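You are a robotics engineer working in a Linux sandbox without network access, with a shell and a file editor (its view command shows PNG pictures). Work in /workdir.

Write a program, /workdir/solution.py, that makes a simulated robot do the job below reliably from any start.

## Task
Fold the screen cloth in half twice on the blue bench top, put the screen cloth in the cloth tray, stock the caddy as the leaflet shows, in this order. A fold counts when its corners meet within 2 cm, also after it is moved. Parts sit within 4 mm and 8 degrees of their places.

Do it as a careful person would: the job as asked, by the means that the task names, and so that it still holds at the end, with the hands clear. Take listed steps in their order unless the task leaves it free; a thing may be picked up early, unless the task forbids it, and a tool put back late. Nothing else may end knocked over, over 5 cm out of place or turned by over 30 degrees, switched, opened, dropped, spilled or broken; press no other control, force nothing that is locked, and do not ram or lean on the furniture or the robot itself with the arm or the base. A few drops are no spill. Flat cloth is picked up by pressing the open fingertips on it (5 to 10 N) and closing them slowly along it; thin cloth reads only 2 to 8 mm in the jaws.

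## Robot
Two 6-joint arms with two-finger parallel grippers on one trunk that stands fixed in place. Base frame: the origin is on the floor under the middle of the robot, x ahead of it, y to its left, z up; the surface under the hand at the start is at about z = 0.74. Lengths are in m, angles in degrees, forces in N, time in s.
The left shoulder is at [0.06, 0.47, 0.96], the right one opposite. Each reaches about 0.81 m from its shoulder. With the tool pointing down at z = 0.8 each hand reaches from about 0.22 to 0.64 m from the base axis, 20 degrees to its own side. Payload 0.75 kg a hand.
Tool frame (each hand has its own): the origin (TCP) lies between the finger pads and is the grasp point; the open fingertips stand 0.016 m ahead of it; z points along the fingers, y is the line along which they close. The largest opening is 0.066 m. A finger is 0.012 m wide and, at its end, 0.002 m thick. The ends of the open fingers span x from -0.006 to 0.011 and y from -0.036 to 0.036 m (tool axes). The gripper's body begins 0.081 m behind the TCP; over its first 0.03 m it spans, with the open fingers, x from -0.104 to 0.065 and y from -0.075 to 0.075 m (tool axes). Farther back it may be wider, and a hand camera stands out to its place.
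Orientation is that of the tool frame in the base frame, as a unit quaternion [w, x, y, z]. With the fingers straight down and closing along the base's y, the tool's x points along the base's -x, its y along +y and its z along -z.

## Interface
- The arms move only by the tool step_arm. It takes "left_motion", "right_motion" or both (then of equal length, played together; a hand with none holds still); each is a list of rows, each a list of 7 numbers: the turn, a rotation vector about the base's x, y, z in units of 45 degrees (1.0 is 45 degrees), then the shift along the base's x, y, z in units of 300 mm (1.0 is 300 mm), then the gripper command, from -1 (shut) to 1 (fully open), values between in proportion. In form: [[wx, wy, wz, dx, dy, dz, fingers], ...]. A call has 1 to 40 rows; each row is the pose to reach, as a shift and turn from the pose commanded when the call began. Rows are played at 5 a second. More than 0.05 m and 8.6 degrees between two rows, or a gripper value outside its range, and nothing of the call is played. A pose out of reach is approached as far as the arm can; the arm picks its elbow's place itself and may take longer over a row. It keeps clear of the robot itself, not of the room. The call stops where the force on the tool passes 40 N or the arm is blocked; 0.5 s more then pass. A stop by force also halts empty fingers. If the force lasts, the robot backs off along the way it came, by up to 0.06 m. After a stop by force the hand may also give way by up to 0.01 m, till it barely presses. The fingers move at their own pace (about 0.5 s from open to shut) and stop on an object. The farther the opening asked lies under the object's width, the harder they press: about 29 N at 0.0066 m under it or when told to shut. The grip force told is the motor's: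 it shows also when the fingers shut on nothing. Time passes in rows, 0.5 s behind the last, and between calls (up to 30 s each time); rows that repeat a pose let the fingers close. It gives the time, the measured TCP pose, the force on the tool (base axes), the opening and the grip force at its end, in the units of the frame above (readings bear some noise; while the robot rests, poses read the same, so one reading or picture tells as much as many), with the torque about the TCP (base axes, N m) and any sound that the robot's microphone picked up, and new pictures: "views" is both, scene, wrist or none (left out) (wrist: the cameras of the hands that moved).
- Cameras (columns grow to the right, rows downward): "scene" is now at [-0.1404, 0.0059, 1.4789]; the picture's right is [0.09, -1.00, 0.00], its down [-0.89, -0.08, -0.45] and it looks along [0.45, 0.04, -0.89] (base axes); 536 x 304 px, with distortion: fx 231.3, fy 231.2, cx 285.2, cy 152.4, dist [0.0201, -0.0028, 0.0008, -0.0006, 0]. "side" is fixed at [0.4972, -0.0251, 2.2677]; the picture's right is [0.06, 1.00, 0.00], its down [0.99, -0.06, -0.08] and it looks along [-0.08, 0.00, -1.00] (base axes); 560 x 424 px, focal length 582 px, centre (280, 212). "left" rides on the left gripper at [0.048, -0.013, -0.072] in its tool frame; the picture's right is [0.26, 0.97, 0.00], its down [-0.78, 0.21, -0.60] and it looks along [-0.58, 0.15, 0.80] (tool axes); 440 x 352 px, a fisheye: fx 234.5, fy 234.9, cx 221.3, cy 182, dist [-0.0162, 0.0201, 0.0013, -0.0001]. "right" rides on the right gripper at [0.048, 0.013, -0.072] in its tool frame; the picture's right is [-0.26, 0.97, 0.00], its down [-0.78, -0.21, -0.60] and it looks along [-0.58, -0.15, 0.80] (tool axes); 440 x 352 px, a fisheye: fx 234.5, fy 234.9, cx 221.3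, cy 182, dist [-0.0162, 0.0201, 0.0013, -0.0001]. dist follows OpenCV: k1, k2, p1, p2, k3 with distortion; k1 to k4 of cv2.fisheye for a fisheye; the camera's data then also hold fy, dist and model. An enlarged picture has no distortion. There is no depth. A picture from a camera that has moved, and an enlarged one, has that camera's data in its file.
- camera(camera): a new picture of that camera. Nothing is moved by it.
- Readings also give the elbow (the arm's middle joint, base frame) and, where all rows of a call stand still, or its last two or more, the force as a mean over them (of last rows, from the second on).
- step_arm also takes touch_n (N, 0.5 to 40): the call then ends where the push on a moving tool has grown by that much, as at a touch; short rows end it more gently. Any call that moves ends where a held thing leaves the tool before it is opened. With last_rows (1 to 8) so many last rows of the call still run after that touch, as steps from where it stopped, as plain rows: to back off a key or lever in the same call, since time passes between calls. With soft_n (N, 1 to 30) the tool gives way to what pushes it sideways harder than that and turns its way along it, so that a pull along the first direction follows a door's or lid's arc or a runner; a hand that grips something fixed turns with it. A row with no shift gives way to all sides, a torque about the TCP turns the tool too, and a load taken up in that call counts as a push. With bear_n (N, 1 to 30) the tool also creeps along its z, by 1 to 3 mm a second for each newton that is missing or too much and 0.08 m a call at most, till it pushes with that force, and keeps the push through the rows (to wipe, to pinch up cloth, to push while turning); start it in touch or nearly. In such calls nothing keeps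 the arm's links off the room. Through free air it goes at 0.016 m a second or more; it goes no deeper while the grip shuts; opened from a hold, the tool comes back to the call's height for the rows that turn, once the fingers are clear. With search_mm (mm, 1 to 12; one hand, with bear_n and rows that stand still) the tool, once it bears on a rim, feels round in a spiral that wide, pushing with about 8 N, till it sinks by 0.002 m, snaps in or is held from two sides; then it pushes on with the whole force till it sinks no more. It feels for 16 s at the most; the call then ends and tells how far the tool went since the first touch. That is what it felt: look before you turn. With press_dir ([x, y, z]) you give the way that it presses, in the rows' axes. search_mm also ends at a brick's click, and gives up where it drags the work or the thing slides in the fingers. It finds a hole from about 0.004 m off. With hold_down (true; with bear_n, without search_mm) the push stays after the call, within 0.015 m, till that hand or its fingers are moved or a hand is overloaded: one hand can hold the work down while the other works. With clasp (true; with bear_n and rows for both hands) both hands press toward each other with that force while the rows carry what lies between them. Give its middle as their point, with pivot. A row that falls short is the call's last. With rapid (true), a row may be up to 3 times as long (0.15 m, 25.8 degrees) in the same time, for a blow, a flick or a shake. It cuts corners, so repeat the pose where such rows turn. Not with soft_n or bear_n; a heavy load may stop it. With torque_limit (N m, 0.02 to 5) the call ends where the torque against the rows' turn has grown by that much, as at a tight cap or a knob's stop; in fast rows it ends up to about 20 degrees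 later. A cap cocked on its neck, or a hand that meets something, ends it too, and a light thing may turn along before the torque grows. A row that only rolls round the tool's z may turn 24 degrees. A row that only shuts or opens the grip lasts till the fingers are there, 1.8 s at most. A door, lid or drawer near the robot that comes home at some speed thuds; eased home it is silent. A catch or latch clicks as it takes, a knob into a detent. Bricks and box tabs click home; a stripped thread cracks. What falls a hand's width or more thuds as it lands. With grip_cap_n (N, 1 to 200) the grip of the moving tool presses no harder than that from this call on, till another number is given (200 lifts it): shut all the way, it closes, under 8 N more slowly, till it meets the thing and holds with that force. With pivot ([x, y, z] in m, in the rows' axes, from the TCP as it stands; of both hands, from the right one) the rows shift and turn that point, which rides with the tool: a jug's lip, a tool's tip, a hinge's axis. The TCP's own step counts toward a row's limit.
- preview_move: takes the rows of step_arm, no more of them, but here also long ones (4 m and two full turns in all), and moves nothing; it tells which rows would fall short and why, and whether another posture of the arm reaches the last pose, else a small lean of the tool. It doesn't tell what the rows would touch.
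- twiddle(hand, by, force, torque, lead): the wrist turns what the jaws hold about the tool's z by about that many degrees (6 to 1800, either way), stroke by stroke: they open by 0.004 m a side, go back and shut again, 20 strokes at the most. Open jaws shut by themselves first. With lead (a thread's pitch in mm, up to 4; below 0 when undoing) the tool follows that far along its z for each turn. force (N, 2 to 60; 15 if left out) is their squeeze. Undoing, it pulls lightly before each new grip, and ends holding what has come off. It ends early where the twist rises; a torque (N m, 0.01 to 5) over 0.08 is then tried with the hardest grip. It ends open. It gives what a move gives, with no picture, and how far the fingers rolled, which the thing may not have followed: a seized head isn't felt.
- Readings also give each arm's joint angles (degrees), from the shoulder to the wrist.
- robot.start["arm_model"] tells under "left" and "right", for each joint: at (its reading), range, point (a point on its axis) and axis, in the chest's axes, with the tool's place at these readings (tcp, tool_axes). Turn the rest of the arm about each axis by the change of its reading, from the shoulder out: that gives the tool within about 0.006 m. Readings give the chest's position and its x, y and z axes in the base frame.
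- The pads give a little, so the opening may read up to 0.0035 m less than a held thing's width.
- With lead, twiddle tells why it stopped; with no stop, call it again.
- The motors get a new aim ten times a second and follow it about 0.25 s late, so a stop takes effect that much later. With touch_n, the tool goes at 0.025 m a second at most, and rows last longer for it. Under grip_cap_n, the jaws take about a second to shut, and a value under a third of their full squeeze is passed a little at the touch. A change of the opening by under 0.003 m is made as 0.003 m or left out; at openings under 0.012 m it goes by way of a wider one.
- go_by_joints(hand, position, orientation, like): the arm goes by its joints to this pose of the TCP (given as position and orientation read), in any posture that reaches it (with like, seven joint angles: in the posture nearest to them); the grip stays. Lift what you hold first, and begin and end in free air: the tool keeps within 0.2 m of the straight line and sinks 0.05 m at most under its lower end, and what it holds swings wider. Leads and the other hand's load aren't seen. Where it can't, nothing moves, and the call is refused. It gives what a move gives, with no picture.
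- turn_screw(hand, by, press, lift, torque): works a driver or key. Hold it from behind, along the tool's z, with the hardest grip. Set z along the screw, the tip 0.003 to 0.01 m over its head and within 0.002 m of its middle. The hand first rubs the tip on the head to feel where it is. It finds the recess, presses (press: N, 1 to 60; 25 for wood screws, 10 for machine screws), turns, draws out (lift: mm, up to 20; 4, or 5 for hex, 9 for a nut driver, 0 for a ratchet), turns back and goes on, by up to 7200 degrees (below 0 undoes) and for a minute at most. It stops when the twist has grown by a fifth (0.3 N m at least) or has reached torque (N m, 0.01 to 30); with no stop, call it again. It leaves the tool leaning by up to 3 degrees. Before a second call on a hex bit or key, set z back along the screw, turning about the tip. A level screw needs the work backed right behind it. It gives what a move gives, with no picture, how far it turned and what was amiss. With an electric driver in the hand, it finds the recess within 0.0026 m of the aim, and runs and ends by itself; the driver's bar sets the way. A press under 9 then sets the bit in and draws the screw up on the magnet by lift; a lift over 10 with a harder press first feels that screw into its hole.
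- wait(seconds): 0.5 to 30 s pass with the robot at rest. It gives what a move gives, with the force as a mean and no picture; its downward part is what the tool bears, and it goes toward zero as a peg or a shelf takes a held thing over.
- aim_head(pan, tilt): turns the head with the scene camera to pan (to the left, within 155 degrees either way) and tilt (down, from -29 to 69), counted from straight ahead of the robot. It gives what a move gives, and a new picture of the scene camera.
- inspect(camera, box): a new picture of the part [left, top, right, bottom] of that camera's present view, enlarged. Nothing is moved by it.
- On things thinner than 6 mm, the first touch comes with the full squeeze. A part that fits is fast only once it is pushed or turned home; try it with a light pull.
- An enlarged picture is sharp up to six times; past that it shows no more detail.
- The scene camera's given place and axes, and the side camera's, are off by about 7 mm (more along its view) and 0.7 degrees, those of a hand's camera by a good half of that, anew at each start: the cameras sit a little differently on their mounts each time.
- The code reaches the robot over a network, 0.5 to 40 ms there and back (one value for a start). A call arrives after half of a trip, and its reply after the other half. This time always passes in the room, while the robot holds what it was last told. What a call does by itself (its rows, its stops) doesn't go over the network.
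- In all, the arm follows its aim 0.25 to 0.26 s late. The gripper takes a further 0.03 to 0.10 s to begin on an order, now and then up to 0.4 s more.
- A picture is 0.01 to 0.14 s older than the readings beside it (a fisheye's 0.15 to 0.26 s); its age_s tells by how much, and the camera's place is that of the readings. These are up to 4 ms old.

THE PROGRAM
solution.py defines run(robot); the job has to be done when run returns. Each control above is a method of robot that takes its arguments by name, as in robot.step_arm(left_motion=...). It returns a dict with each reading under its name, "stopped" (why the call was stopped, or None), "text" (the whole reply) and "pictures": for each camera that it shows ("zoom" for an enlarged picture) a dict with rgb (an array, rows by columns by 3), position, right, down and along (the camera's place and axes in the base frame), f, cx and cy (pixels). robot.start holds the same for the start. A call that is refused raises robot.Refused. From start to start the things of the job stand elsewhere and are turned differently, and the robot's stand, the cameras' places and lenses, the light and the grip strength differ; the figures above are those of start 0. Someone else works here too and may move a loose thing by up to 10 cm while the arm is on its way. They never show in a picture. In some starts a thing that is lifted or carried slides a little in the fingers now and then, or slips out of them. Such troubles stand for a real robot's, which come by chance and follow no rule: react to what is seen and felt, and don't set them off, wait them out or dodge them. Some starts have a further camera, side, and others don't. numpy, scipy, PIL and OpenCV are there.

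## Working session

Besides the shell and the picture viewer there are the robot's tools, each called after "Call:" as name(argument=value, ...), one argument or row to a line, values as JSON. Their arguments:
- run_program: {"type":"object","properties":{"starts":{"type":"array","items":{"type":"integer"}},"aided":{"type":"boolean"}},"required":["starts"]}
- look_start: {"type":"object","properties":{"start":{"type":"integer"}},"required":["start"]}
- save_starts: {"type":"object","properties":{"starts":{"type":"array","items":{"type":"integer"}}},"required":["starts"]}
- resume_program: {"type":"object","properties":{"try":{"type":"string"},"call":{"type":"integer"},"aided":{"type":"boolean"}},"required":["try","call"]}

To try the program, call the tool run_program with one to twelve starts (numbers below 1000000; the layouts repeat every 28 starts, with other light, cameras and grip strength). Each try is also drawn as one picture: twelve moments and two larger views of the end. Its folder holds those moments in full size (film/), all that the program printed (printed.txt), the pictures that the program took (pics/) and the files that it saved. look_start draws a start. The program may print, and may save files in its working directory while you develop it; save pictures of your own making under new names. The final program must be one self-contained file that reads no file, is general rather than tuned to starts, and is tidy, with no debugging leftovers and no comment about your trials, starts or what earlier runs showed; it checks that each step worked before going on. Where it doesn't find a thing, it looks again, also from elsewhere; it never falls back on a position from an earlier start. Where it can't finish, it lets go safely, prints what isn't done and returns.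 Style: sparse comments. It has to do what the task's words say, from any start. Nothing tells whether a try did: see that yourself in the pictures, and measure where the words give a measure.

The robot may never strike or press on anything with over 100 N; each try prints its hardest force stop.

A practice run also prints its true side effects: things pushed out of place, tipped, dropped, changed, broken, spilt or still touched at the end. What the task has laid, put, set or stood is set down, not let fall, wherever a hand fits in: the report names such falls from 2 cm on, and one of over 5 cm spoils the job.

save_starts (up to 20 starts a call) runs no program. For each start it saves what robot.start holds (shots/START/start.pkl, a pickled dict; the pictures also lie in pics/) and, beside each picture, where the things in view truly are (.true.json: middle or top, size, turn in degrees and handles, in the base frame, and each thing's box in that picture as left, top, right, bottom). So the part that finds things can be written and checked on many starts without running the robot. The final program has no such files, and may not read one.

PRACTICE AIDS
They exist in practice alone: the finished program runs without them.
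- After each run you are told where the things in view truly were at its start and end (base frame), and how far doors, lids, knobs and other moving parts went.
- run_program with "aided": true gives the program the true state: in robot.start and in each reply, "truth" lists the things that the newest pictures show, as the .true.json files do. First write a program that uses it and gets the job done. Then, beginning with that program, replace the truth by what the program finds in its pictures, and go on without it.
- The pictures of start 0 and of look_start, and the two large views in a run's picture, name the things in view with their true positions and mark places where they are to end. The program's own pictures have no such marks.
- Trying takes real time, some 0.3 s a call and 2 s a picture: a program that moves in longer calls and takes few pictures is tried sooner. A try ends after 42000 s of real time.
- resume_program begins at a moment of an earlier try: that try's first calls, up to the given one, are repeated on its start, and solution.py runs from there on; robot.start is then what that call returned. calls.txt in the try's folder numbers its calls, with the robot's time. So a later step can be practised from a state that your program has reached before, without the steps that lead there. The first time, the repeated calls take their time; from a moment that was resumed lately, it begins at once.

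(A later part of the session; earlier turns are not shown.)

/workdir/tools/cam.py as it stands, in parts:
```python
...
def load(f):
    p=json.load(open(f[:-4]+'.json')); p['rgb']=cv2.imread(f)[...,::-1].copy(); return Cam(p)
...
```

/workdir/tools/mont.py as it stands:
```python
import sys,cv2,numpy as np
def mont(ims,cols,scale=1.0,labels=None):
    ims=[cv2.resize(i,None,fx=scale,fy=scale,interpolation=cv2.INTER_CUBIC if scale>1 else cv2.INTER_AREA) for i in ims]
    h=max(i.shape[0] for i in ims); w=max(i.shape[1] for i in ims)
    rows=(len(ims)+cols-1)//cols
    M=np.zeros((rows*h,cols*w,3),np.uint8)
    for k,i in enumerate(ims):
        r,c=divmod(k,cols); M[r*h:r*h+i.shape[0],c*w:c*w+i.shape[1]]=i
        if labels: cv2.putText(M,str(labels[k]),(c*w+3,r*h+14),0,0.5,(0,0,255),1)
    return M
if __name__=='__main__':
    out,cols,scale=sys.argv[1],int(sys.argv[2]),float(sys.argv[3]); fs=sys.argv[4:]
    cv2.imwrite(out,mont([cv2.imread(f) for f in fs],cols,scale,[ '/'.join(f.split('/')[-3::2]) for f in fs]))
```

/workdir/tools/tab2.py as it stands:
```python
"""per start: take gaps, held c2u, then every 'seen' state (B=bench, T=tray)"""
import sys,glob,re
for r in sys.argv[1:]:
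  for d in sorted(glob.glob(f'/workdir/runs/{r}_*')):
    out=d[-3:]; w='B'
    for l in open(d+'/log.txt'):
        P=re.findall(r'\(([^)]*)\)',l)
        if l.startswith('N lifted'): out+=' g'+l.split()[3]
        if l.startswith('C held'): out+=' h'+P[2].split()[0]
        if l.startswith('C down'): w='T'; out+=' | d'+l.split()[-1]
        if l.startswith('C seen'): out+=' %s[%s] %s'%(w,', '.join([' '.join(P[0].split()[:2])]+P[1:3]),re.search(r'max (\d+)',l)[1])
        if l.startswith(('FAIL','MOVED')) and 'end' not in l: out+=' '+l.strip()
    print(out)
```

Call:
run_program(
  starts=[337,358,452,459,460,461,462,463,464,465],
  aided=true,
)

```text
start 337: the program ran to its end; ended at 275 s after 196 calls; force stops 0; side effects: none; picture: runs/220_start337/film.png
truly, at the start (base frame, m): screen cloth middle [0.454, 0.068, 0.741], its own corners [[0.282, 0.191, 0.741], [0.33, -0.103, 0.741], [0.624, -0.05, 0.742], [0.576, 0.234, 0.741]], 100% lying open; blue bench top top [0.585, 0.025, 0.74], turned -90.0 degrees; cloth tray inside top [0.435, 0.36, 0.744], turned -90.0 degrees; cleaning caddy middle [0.59, -0.249, 0.754], turned -90.0 degrees; solvent bottle middle [0.393, -0.485, 0.793], turned -72.0 degrees; screen spray middle [0.276, -0.143, 0.794], turned -8.0 degrees; finger cot tube middle [0.443, -0.18, 0.775], turned 6.0 degrees; air blower middle [0.414, -0.249, 0.794], turned -133.0 degrees; swab tube middle [0.472, -0.348, 0.783], turned 159.0 degrees; lens brush middle [0.32, -0.318, 0.78], turned 58.0 degrees; inspection torch middle [0.305, -0.407, 0.782], turned 4.0 degrees; sticker tub middle [0.323, -0.252, 0.769], turned -159.0 degrees; cloth tray middle [0.435, 0.36, 0.752], turned -90.0 degrees
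truly, at the end (base frame, m): screen cloth middle [0.433, 0.365, 0.748], its own corners [[0.51, 0.307, 0.746], [0.512, 0.302, 0.756], [0.514, 0.315, 0.751], [0.503, 0.309, 0.745]], 26% lying open; blue bench top top [0.585, 0.025, 0.74], turned -90.0 degrees; cloth tray inside top [0.435, 0.36, 0.744], turned -90.0 degrees; cleaning caddy middle [0.59, -0.249, 0.754], turned -90.0 degrees; solvent bottle middle [0.393, -0.485, 0.793], turned -72.0 degrees; screen spray middle [0.276, -0.143, 0.794], turned -8.0 degrees; finger cot tube middle [0.443, -0.18, 0.775], turned 6.0 degrees; air blower middle [0.414, -0.249, 0.794], turned -133.0 degrees; swab tube middle [0.472, -0.348, 0.783], turned 159.0 degrees; lens brush middle [0.32, -0.318, 0.78], turned 58.0 degrees; inspection torch middle [0.305, -0.407, 0.782], turned 4.0 degrees; sticker tub middle [0.323, -0.252, 0.769], turned -159.0 degrees; cloth tray middle [0.435, 0.36, 0.752], turned -90.0 degrees; red lead middle [0.392, -0.915, 0.742]
Stopped: end. Not done: x.

start 358: the program ran to its end; ended at 343 s after 250 calls; force stops 0; side effects: none; picture: runs/220_start358/film.png
truly, at the start (base frame, m): screen cloth middle [0.412, 0.011, 0.741], its own corners [[0.261, 0.159, 0.741], [0.263, -0.139, 0.741], [0.562, -0.132, 0.742], [0.558, 0.157, 0.741]], 99% lying open; blue bench top top [0.585, -0.025, 0.74], turned -90.0 degrees; cloth tray inside top [0.435, 0.31, 0.744], turned -90.0 degrees; cleaning caddy middle [0.577, -0.285, 0.754], turned -97.0 degrees; solvent bottle middle [0.511, -0.472, 0.793], turned 170.0 degrees; screen spray middle [0.366, -0.189, 0.794], turned -3.0 degrees; finger cot tube middle [0.316, -0.332, 0.775], turned 171.0 degrees; air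 blower middle [0.382, -0.336, 0.794], turned 148.0 degrees; swab tube middle [0.463, -0.348, 0.783], turned 85.0 degrees; lens brush middle [0.313, -0.475, 0.78], turned 7.0 degrees; inspection torch middle [0.297, -0.263, 0.782], turned -175.0 degrees; sticker tub middle [0.367, -0.267, 0.769], turned 161.0 degrees; cloth tray middle [0.435, 0.31, 0.752], turned -90.0 degrees
truly, at the end (base frame, m): screen cloth middle [0.447, 0.344, 0.749], its own corners [[0.515, 0.279, 0.746], [0.516, 0.273, 0.751], [0.517, 0.278, 0.751], [0.505, 0.282, 0.745]], 26% lying open; blue bench top top [0.585, -0.025, 0.74], turned -90.0 degrees; cloth tray inside top [0.435, 0.31, 0.744], turned -90.0 degrees; cleaning caddy middle [0.577, -0.285, 0.754], turned -97.0 degrees; solvent bottle middle [0.511, -0.472, 0.793], turned 170.0 degrees; screen spray middle [0.422, -0.423, 0.794], turned -38.0 degrees; finger cot tube middle [0.316, -0.332, 0.775], turned 171.0 degrees; air blower middle [0.382, -0.336, 0.794], turned 148.0 degrees; swab tube middle [0.463, -0.348, 0.783], turned 85.0 degrees; lens brush middle [0.313, -0.475, 0.78], turned 7.0 degrees; inspection torch middle [0.297, -0.263, 0.782], turned -175.0 degrees; sticker tub middle [0.367, -0.267, 0.769], turned 161.0 degrees; cloth tray middle [0.435, 0.31, 0.752], turned -90.0 degrees
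Stopped: end. Not done: x.

start 452: the program ran to its end; ended at 305 s after 208 calls; force stops 0; side effects: none; picture: runs/220_start452/film.png
truly, at the start (base frame, m): screen cloth middle [0.408, 0.162, 0.741], its own corners [[0.249, 0.301, 0.741], [0.268, 0.004, 0.741], [0.566, 0.028, 0.742], [0.545, 0.316, 0.741]], 100% lying open; blue bench top top [0.535, 0.125, 0.74], turned -90.0 degrees; cloth tray inside top [0.385, 0.46, 0.744], turned -90.0 degrees; cleaning caddy middle [0.465, -0.237, 0.754], turned -92.0 degrees; solvent bottle middle [0.212, -0.112, 0.793], turned -21.0 degrees; screen spray middle [0.48, -0.032, 0.794], turned -90.0 degrees; finger cot tube middle [0.293, -0.414, 0.775], turned 147.0 degrees; air blower middle [0.338, -0.203, 0.794], turned -84.0 degrees; swab tube middle [0.289, -0.329, 0.783], turned 60.0 degrees; lens brush middle [0.314, -0.14, 0.78], turned -93.0 degrees; inspection torch middle [0.256, -0.038, 0.782], turned 156.0 degrees; sticker tub middle [0.225, -0.371, 0.769], turned -43.0 degrees; leaflet middle [0.702, -0.089, 0.873], turned -78.0 degrees
truly, at the end (base frame, m): screen cloth middle [0.385, 0.479, 0.748], its own corners [[0.458, 0.413, 0.747], [0.456, 0.41, 0.755], [0.462, 0.424, 0.75], [0.454, 0.416, 0.745]], 27% lying open; blue bench top top [0.535, 0.125, 0.74], turned -90.0 degrees; cloth tray inside top [0.385, 0.46, 0.744], turned -90.0 degrees; cleaning caddy middle [0.465, -0.237, 0.754], turned -92.0 degrees; solvent bottle middle [0.212, -0.112, 0.793], turned -21.0 degrees; screen spray middle [0.554, -0.43, 0.794], turned -130.0 degrees; finger cot tube middle [0.293, -0.414, 0.775], turned 147.0 degrees; air blower middle [0.338, -0.203, 0.794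], turned -84.0 degrees; swab tube middle [0.289, -0.329, 0.783], turned 60.0 degrees; lens brush middle [0.314, -0.14, 0.78], turned -93.0 degrees; inspection torch middle [0.256, -0.038, 0.782], turned 156.0 degrees; sticker tub middle [0.225, -0.371, 0.769], turned -43.0 degrees; cloth tray middle [0.385, 0.46, 0.752], turned -90.0 degrees; red lead middle [0.342, -0.815, 0.742]; red power plug middle [0.49, -0.78, 0.745], turned -90.0 degrees; red usb plug middle [0.488, -0.85, 0.744], turned -90.0 degrees
Stopped: end. Not done: x.

start 459: the program ran to its end; ended at 296 s after 217 calls; force stops 0; side effects: none; picture: runs/220_start459/film.png
truly, at the start (base frame, m): screen cloth middle [0.395, 0.195, 0.741], its own corners [[0.235, 0.333, 0.741], [0.256, 0.036, 0.741], [0.554, 0.062, 0.742], [0.531, 0.35, 0.741]], 100% lying open; blue bench top top [0.535, 0.175, 0.74], turned -90.0 degrees; cloth tray inside top [0.385, 0.51, 0.744], turned -90.0 degrees; cleaning caddy middle [0.422, -0.049, 0.754], turned -177.0 degrees; solvent bottle middle [0.464, -0.297, 0.793], turned -41.0 degrees; screen spray middle [0.249, -0.109, 0.794], turned -102.0 degrees; finger cot tube middle [0.285, -0.393, 0.775], turned -169.0 degrees; air blower middle [0.25, -0.183, 0.794], turned -151.0 degrees; swab tube middle [0.261, -0.28, 0.783], turned -174.0 degrees; lens brush middle [0.224, -0.006, 0.78], turned 94.0 degrees; inspection torch middle [0.389, -0.315, 0.782], turned -103.0 degrees; sticker tub middle [0.361, -0.199, 0.769], turned 160.0 degrees; cloth tray middle [0.385, 0.51, 0.752], turned -90.0 degrees
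truly, at the end (base frame, m): screen cloth middle [0.378, 0.521, 0.749], its own corners [[0.462, 0.473, 0.745], [0.468, 0.47, 0.752], [0.467, 0.487, 0.746], [0.447, 0.469, 0.746]], 26% lying open; blue bench top top [0.535, 0.175, 0.74], turned -90.0 degrees; cloth tray inside top [0.385, 0.51, 0.744], turned -90.0 degrees; cleaning caddy middle [0.422, -0.049, 0.754], turned -177.0 degrees; solvent bottle middle [0.464, -0.297, 0.793], turned -41.0 degrees; screen spray middle [0.249, -0.109, 0.794], turned -102.0 degrees; finger cot tube middle [0.285, -0.393, 0.775], turned -169.0 degrees; air blower middle [0.25, -0.183, 0.794], turned -151.0 degrees; swab tube middle [0.261, -0.28, 0.783], turned -174.0 degrees; lens brush middle [0.224, -0.006, 0.78], turned 94.0 degrees; inspection torch middle [0.389, -0.315, 0.782], turned -103.0 degrees; sticker tub middle [0.361, -0.199, 0.769], turned 160.0 degrees; cloth tray middle [0.385, 0.51, 0.752], turned -90.0 degrees; red lead middle [0.342, -0.765, 0.742]; red power plug middle [0.49, -0.73, 0.745], turned -90.0 degrees; red usb plug middle [0.488, -0.8, 0.744], turned -90.0 degrees
Stopped: end. Not done: x.

start 460: the program ran to its end; ended at 231 s after 158 calls; force stops 0; side effects: none; picture: runs/220_start460/film.png
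truly, at the start (base frame, m): screen cloth middle [0.349, 0.152, 0.741], its own corners [[0.192, 0.293, 0.741], [0.207, -0.004, 0.741], [0.505, 0.016, 0.742], [0.488, 0.304, 0.741]], 100% lying open; blue bench top top [0.535, 0.125, 0.74], turned -90.0 degrees; cloth tray inside top [0.385, 0.46, 0.744], turned -90.0 degrees; cleaning caddy middle [0.508, -0.132, 0.754], turned -95.0 degrees; solvent bottle middle [0.233, -0.319, 0.793], turned -108.0 degrees; screen spray middle [0.429, -0.371, 0.794], turned -19.0 degrees; finger cot tube middle [0.327, -0.307, 0.775], turned -68.0 degrees; air blower middle [0.236, -0.238, 0.794], turned 32.0 degrees; swab tube middle [0.372, -0.219, 0.783], turned -176.0 degrees; lens brush middle [0.336, -0.16, 0.78], turned -105.0 degrees; inspection torch middle [0.222, -0.15, 0.782], turned -155.0 degrees; sticker tub middle [0.344, -0.044, 0.769], turned -70.0 degrees; leaflet middle [0.711, -0.135, 0.873], turned -91.0 degrees; cloth tray middle [0.385, 0.46, 0.752], turned -90.0 degrees
truly, at the end (base frame, m): screen cloth middle [0.377, 0.461, 0.748], its own corners [[0.454, 0.401, 0.747], [0.457, 0.396, 0.756], [0.455, 0.408, 0.756], [0.445, 0.398, 0.745]], 26% lying open; blue bench top top [0.535, 0.125, 0.74], turned -90.0 degrees; cloth tray inside top [0.385, 0.46, 0.744], turned -90.0 degrees; cleaning caddy middle [0.508, -0.132, 0.754], turned -95.0 degrees; solvent bottle middle [0.233, -0.319, 0.793], turned -108.0 degrees; screen spray middle [0.429, -0.371, 0.794], turned -19.0 degrees; finger cot tube middle [0.327, -0.307, 0.775], turned -68.0 degrees; air blower middle [0.236, -0.238, 0.794], turned 32.0 degrees; swab tube middle [0.372, -0.219, 0.783], turned -176.0 degrees; lens brush middle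 [0.336, -0.16, 0.78], turned -105.0 degrees; inspection torch middle [0.222, -0.15, 0.782], turned -155.0 degrees; sticker tub middle [0.344, -0.044, 0.769], turned -70.0 degrees; cloth tray middle [0.385, 0.46, 0.752], turned -90.0 degrees; red lead middle [0.342, -0.815, 0.742]; red power plug middle [0.49, -0.78, 0.745], turned -90.0 degrees; red usb plug middle [0.488, -0.85, 0.744], turned -90.0 degrees
Stopped: end. Not done: x.

start 461: the program ran to its end; ended at 238 s after 153 calls; force stops 0; side effects: none; picture: runs/220_start461/film.png
truly, at the start (base frame, m): screen cloth middle [0.431, 0.151, 0.741], its own corners [[0.252, 0.264, 0.741], [0.317, -0.027, 0.741], [0.608, 0.043, 0.742], [0.543, 0.324, 0.741]], 100% lying open; blue bench top top [0.535, 0.125, 0.74], turned -90.0 degrees; cloth tray inside top [0.385, 0.46, 0.744], turned -90.0 degrees; cleaning caddy middle [0.472, -0.172, 0.754], turned -92.0 degrees; solvent bottle middle [0.342, -0.077, 0.793], turned -86.0 degrees; screen spray middle [0.337, -0.431, 0.794], turned -49.0 degrees; finger cot tube middle [0.345, -0.168, 0.775], turned -21.0 degrees; air blower middle [0.256, -0.334, 0.794], turned 72.0 degrees; swab tube middle [0.23, -0.096, 0.783], turned 22.0 degrees; lens brush middle [0.288, -0.23, 0.78], turned -86.0 degrees; inspection torch middle [0.328, -0.281, 0.782], turned 94.0 degrees; sticker tub middle [0.421, -0.399, 0.769], turned 11.0 degrees
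truly, at the end (base frame, m): screen cloth middle [0.382, 0.478, 0.748], its own corners [[0.456, 0.41, 0.746], [0.457, 0.411, 0.756], [0.454, 0.413, 0.76], [0.447, 0.413, 0.745]], 26% lying open; blue bench top top [0.535, 0.125, 0.74], turned -90.0 degrees; cloth tray inside top [0.385, 0.46, 0.744], turned -90.0 degrees; cleaning caddy middle [0.472, -0.172, 0.754], turned -92.0 degrees; solvent bottle middle [0.342, -0.077, 0.793], turned -86.0 degrees; screen spray middle [0.337, -0.431, 0.794], turned -49.0 degrees; finger cot tube middle [0.345, -0.168, 0.775], turned -21.0 degrees; air blower middle [0.256, -0.334, 0.794], turned 72.0 degrees; swab tube middle [0.23, -0.096, 0.783], turned 22.0 degrees; lens brush middle [0.288, -0.23, 0.78], turned -86.0 degrees; inspection torch middle [0.328, -0.281, 0.782], turned 94.0 degrees; sticker tub middle [0.421, -0.399, 0.769], turned 11.0 degrees; cloth tray middle [0.385, 0.46, 0.752], turned -90.0 degrees; red lead middle [0.342, -0.815, 0.742]; red power plug middle [0.49, -0.78, 0.745], turned -90.0 degrees; red usb plug middle [0.488, -0.85, 0.744], turned -90.0 degrees
Stopped: end. Not done: x.

start 462: the program ran to its end; ended at 263 s after 177 calls; force stops 0; side effects: none; picture: runs/220_start462/film.png
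truly, at the start (base frame, m): screen cloth middle [0.368, 0.153, 0.741], its own corners [[0.193, 0.272, 0.741], [0.248, -0.021, 0.741], [0.541, 0.039, 0.742], [0.486, 0.322, 0.741]], 100% lying open; blue bench top top [0.535, 0.125, 0.74], turned -90.0 degrees; cloth tray inside top [0.385, 0.46, 0.744], turned -90.0 degrees; cleaning caddy middle [0.511, -0.208, 0.754], turned -101.0 degrees; solvent bottle middle [0.384, -0.248, 0.793], turned -149.0 degrees; screen spray middle [0.277, -0.182, 0.794], turned -45.0 degrees; finger cot tube middle [0.344, -0.182, 0.775], turned 98.0 degrees; air blower middle [0.362, -0.045, 0.794], turned 105.0 degrees; swab tube middle [0.209, -0.012, 0.783], turned 150.0 degrees; lens brush middle [0.224, -0.096, 0.78], turned -2.0 degrees; inspection torch middle [0.318, -0.275, 0.782], turned 176.0 degrees; sticker tub middle [0.383, -0.396, 0.769], turned -143.0 degrees; leaflet middle [0.724, -0.099, 0.873], turned -86.0 degrees; cloth tray middle [0.385, 0.46, 0.752], turned -90.0 degrees
truly, at the end (base frame, m): screen cloth middle [0.379, 0.477, 0.748], its own corners [[0.453, 0.41, 0.747], [0.452, 0.409, 0.756], [0.45, 0.415, 0.759], [0.448, 0.413, 0.745]], 26% lying open; blue bench top top [0.535, 0.125, 0.74], turned -90.0 degrees; cloth tray inside top [0.385, 0.46, 0.744], turned -90.0 degrees; cleaning caddy middle [0.511, -0.208, 0.754], turned -101.0 degrees; solvent bottle middle [0.384, -0.248, 0.793], turned -149.0 degrees; screen spray middle [0.277, -0.182, 0.794], turned -45.0 degrees; finger cot tube middle [0.344, -0.182, 0.775], turned 98.0 degrees; air blower middle [0.276, -0.351, 0.794], turned 78.0 degrees; swab tube middle [0.209, -0.012, 0.783], turned 150.0 degrees; lens brush middle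 [0.224, -0.096, 0.78], turned -2.0 degrees; inspection torch middle [0.318, -0.275, 0.782], turned 176.0 degrees; sticker tub middle [0.383, -0.396, 0.769], turned -143.0 degrees; cloth tray middle [0.385, 0.46, 0.752], turned -90.0 degrees; red lead middle [0.342, -0.815, 0.742]; red power plug middle [0.49, -0.78, 0.745], turned -90.0 degrees; red usb plug middle [0.488, -0.85, 0.744], turned -90.0 degrees
Stopped: end. Not done: x.

start 463: the program ran to its end; ended at 266 s after 196 calls; force stops 0; side effects: none; picture: runs/220_start463/film.png
truly, at the start (base frame, m): screen cloth middle [0.467, 0.057, 0.741], its own corners [[0.309, 0.198, 0.741], [0.325, -0.099, 0.741], [0.623, -0.078, 0.742], [0.606, 0.21, 0.741]], 100% lying open; blue bench top top [0.585, 0.025, 0.74], turned -90.0 degrees; cloth tray inside top [0.435, 0.36, 0.744], turned -90.0 degrees; cleaning caddy middle [0.585, -0.282, 0.754], turned -89.0 degrees; solvent bottle middle [0.546, -0.467, 0.793], turned 120.0 degrees; screen spray middle [0.347, -0.14, 0.794], turned -118.0 degrees; finger cot tube middle [0.433, -0.196, 0.775], turned -109.0 degrees; air blower middle [0.339, -0.456, 0.794], turned -77.0 degrees; swab tube middle [0.383, -0.323, 0.783], turned 75.0 degrees; lens brush middle [0.282, -0.281, 0.78], turned -89.0 degrees; inspection torch middle [0.331, -0.317, 0.782], turned 164.0 degrees; sticker tub middle [0.282, -0.205, 0.769], turned 43.0 degrees
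truly, at the end (base frame, m): screen cloth middle [0.425, 0.383, 0.749], its own corners [[0.514, 0.346, 0.745], [0.524, 0.344, 0.751], [0.524, 0.355, 0.752], [0.493, 0.331, 0.745]], 27% lying open; blue bench top top [0.585, 0.025, 0.74], turned -90.0 degrees; cloth tray inside top [0.435, 0.36, 0.744], turned -90.0 degrees; cleaning caddy middle [0.585, -0.282, 0.754], turned -89.0 degrees; solvent bottle middle [0.546, -0.467, 0.793], turned 120.0 degrees; screen spray middle [0.347, -0.14, 0.794], turned -118.0 degrees; finger cot tube middle [0.433, -0.196, 0.775], turned -109.0 degrees; air blower middle [0.339, -0.456, 0.794], turned -77.0 degrees; swab tube middle [0.383, -0.323, 0.783], turned 75.0 degrees; lens brush middle [0.282, -0.281, 0.78], turned -89.0 degrees; inspection torch middle [0.331, -0.317, 0.782], turned 164.0 degrees; sticker tub middle [0.282, -0.205, 0.769], turned 43.0 degrees; cloth tray middle [0.435, 0.36, 0.752], turned -90.0 degrees; red lead middle [0.392, -0.915, 0.742]
Stopped: end. Not done: x.

start 464: the program ran to its end; ended at 303 s after 215 calls; force stops 0; side effects: none; picture: runs/220_start464/film.png
truly, at the start (base frame, m): screen cloth middle [0.413, 0.089, 0.741], its own corners [[0.252, 0.225, 0.741], [0.276, -0.071, 0.741], [0.573, -0.042, 0.742], [0.548, 0.245, 0.741]], 100% lying open; blue bench top top [0.585, 0.075, 0.74], turned -90.0 degrees; cloth tray inside top [0.435, 0.41, 0.744], turned -90.0 degrees; cleaning caddy middle [0.533, -0.368, 0.754], turned 97.0 degrees; solvent bottle middle [0.293, -0.338, 0.793], turned -163.0 degrees; screen spray middle [0.26, -0.239, 0.794], turned -27.0 degrees; finger cot tube middle [0.279, -0.181, 0.775], turned -73.0 degrees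; air blower middle [0.379, -0.098, 0.794], turned 19.0 degrees; swab tube middle [0.403, -0.449, 0.783], turned -125.0 degrees; lens brush middle [0.349, -0.46, 0.78], turned -29.0 degrees; inspection torch middle [0.447, -0.131, 0.782], turned 4.0 degrees; sticker tub middle [0.381, -0.336, 0.769], turned -53.0 degrees; leaflet middle [0.752, -0.184, 0.873], turned -83.0 degrees
truly, at the end (base frame, m): screen cloth middle [0.436, 0.429, 0.748], its own corners [[0.511, 0.365, 0.747], [0.51, 0.362, 0.751], [0.512, 0.373, 0.76], [0.506, 0.368, 0.745]], 26% lying open; blue bench top top [0.585, 0.075, 0.74], turned -90.0 degrees; cloth tray inside top [0.435, 0.41, 0.744], turned -90.0 degrees; cleaning caddy middle [0.533, -0.368, 0.754], turned 97.0 degrees; solvent bottle middle [0.293, -0.338, 0.793], turned -163.0 degrees; screen spray middle [0.26, -0.239, 0.794], turned -27.0 degrees; finger cot tube middle [0.279, -0.181, 0.775], turned -73.0 degrees; air blower middle [0.373, -0.193, 0.794], turned 52.0 degrees; swab tube middle [0.403, -0.449, 0.783], turned -125.0 degrees; lens brush middle [0.349, -0.46, 0.78], turned -29.0 degrees; inspection torch middle [0.447, -0.131, 0.782], turned 4.0 degrees; sticker tub middle [0.381, -0.336, 0.769], turned -53.0 degrees; cloth tray middle [0.435, 0.41, 0.752], turned -90.0 degrees; red lead middle [0.392, -0.865, 0.742]; red power plug middle [0.54, -0.83, 0.745], turned -90.0 degrees
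Stopped: end. Not done: x.

start 465: the program ran to its end; ended at 310 s after 227 calls; force stops 0; side effects: none; picture: runs/220_start465/film.png
truly, at the start (base frame, m): screen cloth middle [0.397, 0.068, 0.741], its own corners [[0.251, 0.221, 0.741], [0.243, -0.077, 0.741], [0.542, -0.08, 0.742], [0.548, 0.209, 0.741]], 100% lying open; blue bench top top [0.535, 0.025, 0.74], turned -90.0 degrees; cloth tray inside top [0.385, 0.36, 0.744], turned -90.0 degrees; cleaning caddy middle [0.518, -0.411, 0.754], turned -89.0 degrees; solvent bottle middle [0.387, -0.519, 0.793], turned 156.0 degrees; screen spray middle [0.293, -0.296, 0.794], turned 68.0 degrees; finger cot tube middle [0.39, -0.396, 0.775], turned -9.0 degrees; air blower middle [0.233, -0.199, 0.794], turned 111.0 degrees; swab tube middle [0.442, -0.143, 0.783], turned 63.0 degrees; lens brush middle [0.293, -0.406, 0.78], turned -78.0 degrees; inspection torch middle [0.352, -0.225, 0.782], turned -46.0 degrees; sticker tub middle [0.233, -0.339, 0.769], turned -1.0 degrees; cloth tray middle [0.385, 0.36, 0.752], turned -90.0 degrees
truly, at the end (base frame, m): screen cloth middle [0.384, 0.394, 0.748], its own corners [[0.463, 0.337, 0.746], [0.465, 0.334, 0.753], [0.457, 0.335, 0.755], [0.456, 0.339, 0.745]], 25% lying open; blue bench top top [0.535, 0.025, 0.74], turned -90.0 degrees; cloth tray inside top [0.385, 0.36, 0.744], turned -90.0 degrees; cleaning caddy middle [0.518, -0.411, 0.754], turned -89.0 degrees; solvent bottle middle [0.387, -0.519, 0.793], turned 156.0 degrees; screen spray middle [0.293, -0.296, 0.794], turned 68.0 degrees; finger cot tube middle [0.39, -0.396, 0.775], turned -9.0 degrees; air blower middle [0.233, -0.199, 0.794],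 turned 111.0 degrees; swab tube middle [0.442, -0.143, 0.783], turned 63.0 degrees; lens brush middle [0.293, -0.406, 0.78], turned -78.0 degrees; inspection torch middle [0.352, -0.225, 0.782], turned -46.0 degrees; sticker tub middle [0.233, -0.339, 0.769], turned -1.0 degrees; cloth tray middle [0.385, 0.36, 0.752], turned -90.0 degrees; red lead middle [0.342, -0.915, 0.742]; red power plug middle [0.49, -0.88, 0.745], turned -90.0 degrees
Stopped: end. Not done: x.
```

```bash
cd /workdir && python3 tools/tab2.py 220 | cut -c1-220; grep -h "N cling\|FAILED" runs/220_*/log.txt | tr '\n' ';'
```

```text
337 g4.2 h-29 B[1 10, 0 9 19, -4 -0 18] 21 | d9.7 T[3 7, -0 5 18, -12 8 13] 19 T[2 7, 7 9 11, -6 11 6] 16
358 g4.6 h-29 B[1 14, 6 14 14, -1 7 15] 21 | d10.3 T[3 9, 4 10 13, -10 7 14] 19 T[6 7, 8 9 11, -11 11 11] 21 T[3 10, 9 11 6, 4 12 6] 15
452 g4.8 h-28 B[1 8, 8 5 11, 3 4 15] 16 | d9.9 T[3 5, 6 2 11, -9 6 15] 18 T[3 4, 6 2 10, -8 8 5] 16
459 g9.9 g3.2 h-35 B[-7 19, 2 21 9, -12 25 6] 28 | d10.1 T[-4 16, -1 20 9, -19 25 4] 32 T[-4 15, -1 21 6, -18 20 0] 27
460 g3.6 h-31 B[-4 11, 7 11 12, 0 4 12] 18 | d11.1 T[-3 9, 2 12 11, -10 10 11] 18
461 g5.0 h-29 B[1 12, 5 12 13, -1 7 17] 19 | d4.3 T[3 9, 2 10 11, -0 7 15] 17
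462 g4.6 h-28 B[1 7, 9 5 11, 3 -1 14] 16 | d3.6 T[3 5, 4 4 11, -2 2 14] 14
463 g3.9 h-43 B[-12 26, -8 27 16, -20 29 10] 37 | d4.8 T[-13 25, -17 30 15, -30 33 10] 46 T[-15 21, -13 31 6, -24 31 7] 40
464 g6.8 h-31 B[1 9, 7 7 8, -2 3 14] 14 | d10.4 T[2 7, 6 5 8, -10 7 15] 19 T[3 5, 6 4 6, -5 6 15] 17
465 g3.5 h-36 B[-2 11, 2 9 13, -6 4 15] 17 | d10.1 T[1 8, 2 7 13, -11 5 16] 20 T[1 7, 4 8 9, -11 6 12] 17 T[2 7, 5 9 8, 4 1 10] 13
N cling #88 0.0 0.0;FAILED #192 end;N cling #99 0.0 0.0;FAILED #246 end;N cling #105 0.0 0.0;FAILED #204 end;N cling #109 0.0 0.0;FAILED #213 end;N cling #86 0.1 0.0;FAILED #154 end;N cling #87 0.0 0.0;FAILED #149 end;N cling #102 0.0 0.0;FAILED #173 end;N cling #87 0.3 0.0;FAILED #192 end;N cling #105 0.1 0.0;FAILED #211 end;N cling #89 0.0 0.0;FAILED #223 end;
```

```bash
cd /workdir; for s in 459 463 460 461 465; do echo == $s; grep -h "N down\|N pinch\|N hang\|N plan\|^C f1\|C take\|C far\|C held\|N lifted" runs/220_start$s/log.txt | cut -c1-130; done; cat tools/tk.py
```

```text
== 459
N plan #34 [415.  136.5] 10.8 3.5 []
N down #46 [ 0.3 -0.6] [-1.9 -1.8]
N pinch #54 [0.0023, 0.0023] [ 0.  -0.4] [-0.9 -1.8] 19.5 2.5
N hang #57 (144 -4 42) (148 -1 41) (-147 21 47) (-147 4 41)
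C f1 #63 (2 8 1) (2 3 2) c3,c2 (149 61) (-149 67) [-148.7   70.8] [152.7  69.5] [nan 3.8]
C f1 #73 (-0 9 0) (-3 2 14) c3,c2 (149 61) (-124 65) 12.2
N lifted #80 9.9 0.0
C f1 #91 (-2 12 -1) (-3 -4 -3) c3,c2 (148 62) (-123 67) 13.1
N lifted #96 3.2 0.0
C take #98 (-7 17 -1) (-1 -4 -5) c3,c2 (107 79) (-149 69) 3.2 51.6
C far #101 (-8 17 -1) (-1 -5 -5) c3,c2 (107 79) (-3 69) [113.2  69.5] [106.1  92.9]
C held #104 (-7 17 0) (-36 6 15) (-35 11 20) max 41 top 37 c3 (107 79 1) [-34.4 -17.7]
== 463
N plan #34 [407.   87.6] -3.2 19.3 []
N down #44 [ 1.4 -0.5] [-0.4  0.4]
N pinch #49 [0.0024, 0.0024] [ 1.5 -0.8] [ 0.9 -0.1] -0.0 0.8
N hang #52 (141 -10 43) (144 -9 42) (-151 14 51) (-150 -2 43)
C f1 #58 (3 4 2) (3 3 2) c3,c2 (146 62) (-152 63) [-150.3   67.4] [150.7  67.3] [nan  6.]
C f1 #69 (2 5 1) (-2 1 8) c3,c2 (145 63) (-122 62) 12.0
N lifted #74 3.9 0.0
C take #76 (-14 25 0) (-1 -0 9) c3,c2 (126 73) (-128 66) 3.6 26.9
C far #79 (-16 25 0) (0 0 10) c3,c2 (124 74) (19 66) [135.8  67.3] [113.2  96.3]
C held #82 (-14 25 0) (-43 17 19) (-43 17 9) max 50 top 32 c3 (124 74 0) [-31.5 -17.6]
== 460
N plan #34 [408.  134.1] 1.6 8.5 []
N down #44 [ 1.  -0.7] [0.7 0. ]
N pinch #49 [0.0024, 0.0024] [ 1.5 -1.3] [1.6 1.8] -0.0 2.3
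N hang #52 (140 1 39) (145 2 38) (-150 19 55) (-150 15 45)
C f1 #58 (5 7 1) (3 8 2) c3,c2 (145 66) (-153 62) [-152.8   71.6] [152.2  74.5] [ nan -1.5]
C f1 #68 (3 9 1) (-2 7 4) c3,c2 (143 67) (-129 59) 12.6
N lifted #73 3.6 0.0
C take #75 (-5 13 0) (-1 7 7) c3,c2 (109 86) (-139 59) 3.6 32.7
C far #78 (-6 11 0) (0 7 6) c3,c2 (109 87) (10 64) [131.5  74.5] [108.9  94. ]
C held #81 (-4 9 6) (-30 1 14) (-31 -6 8) max 33 top 30 c3 (108 86 1) [-30.1 -18.6]
== 461
N plan #34 [407.  105.7] -2.8 18.1 []
N down #46 [ 1.4 -0.7] [-0.8  0.5]
N pinch #50 [0.0026, 0.0026] [-0.3 -1.6] [-0.3  0.9] 30.0 5.6
N hang #53 (142 -13 40) (146 -10 37) (-152 10 39) (-150 -21 33)
C f1 #59 (3 10 0) (3 6 1) c3,c2 (149 54) (-149 64) [-148.9   70.5] [154.1  65.7] [nan 3.4]
C f1 #69 (2 11 0) (-5 6 5) c3,c2 (148 55) (-122 62) 13.2
N lifted #74 5.0 0.0
C take #76 (1 12 0) (-0 6 3) c3,c2 (130 61) (-128 65) 5.0 27.2
C far #79 (1 12 0) (-0 6 3) c3,c2 (130 61) (23 64) [138.9  65.7] [132.4  71.5]
C held #82 (1 12 0) (-30 12 12) (-29 6 9) max 34 top 27 c3 (130 61 0) [-30.6 -16.5]
== 465
N plan #34 [411.   91.8] 0.0 19.0 []
N down #44 [ 1.4 -1. ] [-1.3 -0.5]
N pinch #51 [0.0023, 0.0023] [ 0.5 -0.2] [ 0.  -0.8] -0.0 1.9
N hang #54 (142 -11 43) (146 -11 42) (-147 17 49) (-147 4 44)
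C f1 #60 (4 6 1) (2 7 2) c3,c2 (149 62) (-148 62) [-147.3   70.2] [154.3  70.1] [nan 3.2]
C f1 #71 (3 7 1) (-2 8 4) c3,c2 (148 63) (-121 58) 12.9
N lifted #76 3.5 0.0
C take #78 (-3 12 0) (-1 8 6) c3,c2 (125 70) (-130 59) 3.5 34.0
C far #81 (-3 12 0) (0 8 6) c3,c2 (124 70) (21 62) [132.3  70.1] [124.6  80. ]
C held #84 (-3 10 8) (-36 5 15) (-36 -2 9) max 39 top 31 c3 (125 70 1) [-34.7 -16.8]
import sys,glob,re
rows=[]
for r in sys.argv[1:]:
  for d in sorted(glob.glob(f'/workdir/runs/{r}_*')):
    L=open(d+'/log.txt').read().split('\n'); g=lambda p:[l for l in L if l.startswith(p)]
    num=lambda l:[float(x) for x in re.findall(r'-?\d+\.?\d*|nan',re.sub(r'#\d+|c3|c2|^. f\d','',l.replace('None','nan')))]
    try:
        k=[i for i,l in enumerate(L) if l.startswith('N closed')][0]
        la=num([l for l in L[:k] if l.startswith('N land')][-1]); t=num(g('C take')[-1]); f1=num(g('C f1')[0]); fa=num(g('C f1')[1]); ne=num(g('N near')[-1]); cl=num(L[k])[0]
        rows.append((cl,'%s d %2.0f dv %2.0f | beyond %5.1f true %5.1f inset %4.1f z %.1f lean %.1f | loose c1-c2 %3.0f %3.0f %3.0f c2 moved %3.0f %3.0f | closed %4.1f %4.1f drag %3.0f %3.0f | c1-c2 %3.0f %3.0f %3.0f'%(d[-3:],f1[3],f1[4],la[2],la[0]+ne[0]-f1[8],f1[9]-(la[1]+ne[1]-14),la[3],la[4],*fa[3:6],fa[8]-f1[8],fa[9]-f1[9],cl,t[-2],fa[1]-f1[1],t[1]-f1[1],*t[3:6])))
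    except Exception as e: print(d[-3:],e)
for r in sorted(rows): print(r[1])
```

```bash
cd /workdir && python3 tools/tk.py 207 208 219 220 | cut -c1-175; ls runs/220_start463 | grep "^s_0[5-8]" | tr '\n' ' '
```

```text
442 d  6 dv  7 | beyond  -5.2 true  -5.3 inset  2.1 z 4.6 lean 3.0 | loose c1-c2   2  -2  21 c2 moved  26  -4 | closed  1.7  3.6 drag   1   7 | c1-c2   2   0  32
434 d  5 dv  8 | beyond  -6.9 true  -4.8 inset  2.0 z 3.2 lean 3.0 | loose c1-c2  -2   5  13 c2 moved  28  -6 | closed  2.2  2.2 drag  -1   1 | c1-c2   1  11  23
435 d  3 dv 10 | beyond   nan true  -2.8 inset  0.5 z 2.9 lean 3.0 | loose c1-c2  -2   7  26 c2 moved  24   0 | closed  2.9  2.9 drag   1   3 | c1-c2   1   7  30
427 d  4 dv  4 | beyond  -4.8 true  -3.7 inset  6.9 z 3.2 lean 3.1 | loose c1-c2  -3   8  22 c2 moved  27  -1 | closed  3.0  3.0 drag   0   2 | c1-c2   3   3  29
465 d  2 dv  7 | beyond   nan true  -4.2 inset  2.4 z 4.2 lean 3.2 | loose c1-c2  -2   8   4 c2 moved  27  -4 | closed  3.5  3.5 drag   1   6 | c1-c2  -1   8   6
460 d  3 dv  8 | beyond   nan true  -6.0 inset  1.0 z 3.8 lean 3.0 | loose c1-c2  -2   7   4 c2 moved  24  -3 | closed  3.6  3.6 drag   2   6 | c1-c2  -1   7   7
437 d  3 dv  4 | beyond   nan true  -4.5 inset  6.0 z 3.9 lean 3.3 | loose c1-c2  -4   3   8 c2 moved  26   0 | closed  3.9  4.1 drag   1   3 | c1-c2   0   0   6
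463 d  3 dv  3 | beyond   nan true  -2.1 inset  6.7 z 2.7 lean 2.9 | loose c1-c2  -2   1   8 c2 moved  30  -1 | closed  3.9  3.6 drag   1  21 | c1-c2  -1  -0   9
337 d  3 dv  6 | beyond   nan true  -4.4 inset  3.9 z 3.6 lean 2.9 | loose c1-c2  -2   5   4 c2 moved  27  -4 | closed  4.2  4.2 drag   0   1 | c1-c2  -0   4   5
358 d  4 dv  8 | beyond   nan true  -5.6 inset  4.1 z 3.7 lean 3.0 | loose c1-c2  -4   6   9 c2 moved  27  -3 | closed  4.2  4.2 drag   2   7 | c1-c2  -0   4   5
436 d  3 dv  6 | beyond   nan true  -4.0 inset  2.6 z 3.6 lean 3.0 | loose c1-c2  -2   4   4 c2 moved  25  -2 | closed  4.2  4.2 drag   0   1 | c1-c2  -1   5   4
428 d  3 dv  9 | beyond   nan true  -3.6 inset  0.9 z 3.7 lean 3.1 | loose c1-c2  -3   8   2 c2 moved  29  -1 | closed  4.3  4.3 drag   0   4 | c1-c2  -1   9   4
455 d  3 dv  3 | beyond   nan true  -4.9 inset  8.1 z 2.7 lean 3.1 | loose c1-c2  -3   2  11 c2 moved  28  -1 | closed  4.3  4.3 drag   1   2 | c1-c2  -0   3   6
337 d  1 dv  2 | beyond   nan true  -3.0 inset  8.5 z 3.8 lean 3.0 | loose c1-c2  -3   1  10 c2 moved  29  -2 | closed  4.6  4.4 drag   2   5 | c1-c2  -1   2   7
358 d  1 dv  6 | beyond   nan true  -5.2 inset  5.3 z 3.3 lean 3.2 | loose c1-c2  -2   6   2 c2 moved  26  -3 | closed  4.6  4.6 drag   1   1 | c1-c2  -0   6   4
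431 d  2 dv  8 | beyond  -4.3 true  -4.6 inset  3.9 z 3.2 lean 3.1 | loose c1-c2  -2   5   3 c2 moved  23   0 | closed  4.6  4.6 drag   3   3 | c1-c2  -0   3   3
441 d  0 dv  2 | beyond   nan true  -3.0 inset  4.5 z 2.4 lean 3.1 | loose c1-c2  -3   3   8 c2 moved  25  -2 | closed  4.6  4.3 drag  -1  -1 | c1-c2  -1   4   6
462 d  4 dv  9 | beyond   nan true  -3.2 inset  2.4 z 3.6 lean 3.0 | loose c1-c2  -2   6   9 c2 moved  25  -1 | closed  4.6  4.6 drag   0   3 | c1-c2  -0   7   6
429 d  2 dv  3 | beyond   nan true  -3.7 inset  8.2 z 2.7 lean 3.0 | loose c1-c2  -2   2   7 c2 moved  25   0 | closed  4.8  4.8 drag   4   6 | c1-c2  -0   2   7
438 d  3 dv  4 | beyond   nan true  -3.9 inset  6.2 z 3.4 lean 2.9 | loose c1-c2  -2   3   8 c2 moved  27  -3 | closed  4.8  4.8 drag   1   1 | c1-c2  -0   1   6
439 d  3 dv  7 | beyond   nan true  -3.2 inset  4.1 z 4.6 lean 3.2 | loose c1-c2  -2   8   3 c2 moved  28  -3 | closed  4.8  4.8 drag   0   2 | c1-c2  -1   7   3
452 d  3 dv  4 | beyond   nan true  -6.9 inset  6.9 z 3.4 lean 3.1 | loose c1-c2  -4  -0   5 c2 moved  29  -2 | closed  4.8  4.8 drag   0   0 | c1-c2   0   1   6
423 d  4 dv  4 | beyond   nan true  -5.5 inset  5.1 z 3.7 lean 2.9 | loose c1-c2  -1   3   5 c2 moved  24  -1 | closed  4.9  4.9 drag   2   3 | c1-c2  -0   3   5
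432 d  3 dv  5 | beyond  -5.6 true  -5.9 inset  4.8 z 2.6 lean 3.0 | loose c1-c2  -2   5   7 c2 moved  21  -2 | closed  4.9  4.8 drag   1   2 | c1-c2  -0   4   5
443 d  3 dv  6 | beyond   nan true  -3.6 inset  4.8 z 4.6 lean 3.2 | loose c1-c2  -2   6   2 c2 moved  28  -3 | closed  4.9  4.6 drag   0   0 | c1-c2   0   5   3
461 d  3 dv  6 | beyond  -5.8 true  -6.4 inset  6.7 z 4.8 lean 3.3 | loose c1-c2  -5   6   5 c2 moved  27  -2 | closed  5.0  5.0 drag   1   2 | c1-c2  -0   6   3
452 d  3 dv  5 | beyond   nan true  -6.6 inset  6.6 z 3.2 lean 3.1 | loose c1-c2  -3   5   3 c2 moved  25  -2 | closed  5.1  5.1 drag   0   1 | c1-c2  -1   4   4
426 d  4 dv  8 | beyond  -4.8 true  -3.5 inset  2.7 z 2.9 lean 3.1 | loose c1-c2  -2   5  16 c2 moved  25  -3 | closed  6.8  6.8 drag   2   2 | c1-c2  -0   5  19
446 d  3 dv  5 | beyond   nan true  -4.6 inset  5.7 z 3.4 lean 3.1 | loose c1-c2  -2   3  12 c2 moved  26  -3 | closed  7.1  6.8 drag   1   1 | c1-c2  -1   3  14
430 d  3 dv  5 | beyond  -6.0 true  -5.1 inset  5.0 z 2.7 lean 3.3 | loose c1-c2  -3   2  13 c2 moved  25  -2 | closed  7.2  7.2 drag   1   1 | c1-c2  -2   4  16
456 d  1 dv  4 | beyond   nan true  -4.8 inset  5.8 z 4.1 lean 3.3 | loose c1-c2  -3   1  12 c2 moved  25  -1 | closed  7.3  7.3 drag   0   1 | c1-c2  -1   4  14
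433 d  3 dv  4 | beyond   nan true  -3.5 inset  6.3 z 4.1 lean 3.2 | loose c1-c2  -2   3  13 c2 moved  29  -2 | closed  7.8  7.5 drag   1   1 | c1-c2  -1   4  15
440 d  1 dv  2 | beyond   nan true  -2.8 inset  8.7 z 3.5 lean 3.1 | loose c1-c2  -3   1  13 c2 moved  30  -5 | closed  7.8  7.8 drag   1   1 | c1-c2  -2   2  16
444 d  2 dv  2 | beyond   nan true  -4.6 inset  7.2 z 5.1 lean 3.2 | loose c1-c2  -3   2   9 c2 moved  27  -3 | closed  9.7  4.3 drag   2   2 | c1-c2  -0   1   7
459 d  2 dv  3 | beyond   nan true  -6.8 inset  8.2 z 4.6 lean 2.9 | loose c1-c2  -3   2  14 c2 moved  25  -2 | closed 10.8  3.2 drag   1   9 | c1-c2  -1  -4  -5
464 d  5 dv  8 | beyond   nan true  -3.7 inset  0.2 z 2.5 lean 2.7 | loose c1-c2  -1   5  15 c2 moved  26  -1 | closed 11.2  6.8 drag   0   3 | c1-c2   0   8  19
s_053z.png s_058z.png s_059z.png s_061l.png s_068l.png s_070z.png s_074l.png s_076l.png s_077z.png s_079l.png s_080z.png s_083z.png s_087r.png 
```

```bash
cd /workdir && d=runs/220_start463; e=runs/220_start461; ls $e | grep "^s_0[6-8]" | tr '\n' ' '; python3 tools/mont.py v/a.png 4 1.0 $d/s_068l.png $d/s_074l.png $d/s_076l.png $d/s_077z.png $e/s_068l.png $e/s_074l.png $e/s_076l.png $e/s_077z.png; python3 - <<'E'
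import pickle,glob,numpy as np
for s in (463,460,465):
  for f in sorted(glob.glob('/workdir/runs/220_start%d/k_0[67]*.pkl'%s)):
    t=pickle.load(open(f,'rb'))['truth']['screen cloth']; print(s,f[-8:-4],(np.array(t['own_corners'])[[3,0,1,2]]*1000).round().astype(int).tolist())
E
```

```text
s_060z.png s_062l.png s_068l.png s_070z.png s_074l.png s_076l.png s_077z.png s_079l.png s_080z.png s_083z.png s_087r.png 463 061l [[554, 149, 741], [557, 153, 743], [259, 168, 743], [256, 165, 741]]
463 068l [[554, 149, 741], [557, 153, 743], [260, 168, 749], [256, 165, 741]]
463 070z [[553, 150, 741], [555, 155, 742], [284, 163, 749], [286, 162, 741]]
463 074l [[552, 151, 741], [540, 178, 741], [287, 162, 775], [287, 161, 766]]
463 076l [[534, 161, 741], [521, 187, 741], [279, 166, 807], [280, 166, 798]]
463 077z [[534, 161, 741], [521, 187, 741], [279, 166, 807], [280, 166, 798]]
463 079l [[532, 162, 741], [517, 188, 741], [427, 159, 819], [427, 159, 809]]
460 061l [[552, 206, 741], [557, 213, 742], [258, 199, 743], [255, 191, 741]]
460 067l [[552, 206, 741], [557, 213, 742], [258, 199, 744], [255, 191, 741]]
460 069z [[550, 207, 741], [553, 216, 742], [277, 196, 745], [279, 189, 741]]
460 073l [[532, 220, 742], [528, 233, 742], [282, 195, 770], [283, 188, 764]]
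460 075l [[516, 224, 742], [511, 237, 742], [268, 196, 802], [269, 189, 795]]
460 076z [[516, 224, 742], [511, 237, 742], [268, 196, 802], [269, 189, 795]]
460 078l [[515, 225, 742], [509, 236, 742], [417, 206, 814], [417, 199, 808]]
460 079z [[515, 225, 742], [509, 236, 742], [417, 206, 814], [417, 199, 808]]
465 060z [[560, 157, 741], [564, 163, 742], [265, 162, 743], [263, 155, 741]]
465 061z [[560, 157, 741], [564, 163, 742], [265, 162, 743], [263, 155, 741]]
465 063l [[560, 157, 741], [564, 163, 742], [265, 162, 743], [263, 155, 741]]
465 070l [[560, 157, 741], [564, 163, 742], [266, 162, 744], [263, 155, 741]]
465 072z [[559, 158, 741], [562, 165, 742], [288, 159, 745], [290, 151, 741]]
465 076l [[559, 158, 742], [556, 170, 742], [295, 160, 768], [295, 152, 762]]
465 078l [[536, 165, 742], [533, 177, 742], [280, 160, 803], [281, 152, 797]]
465 079z [[536, 165, 742], [533, 177, 742], [280, 160, 803], [281, 152, 797]]
```

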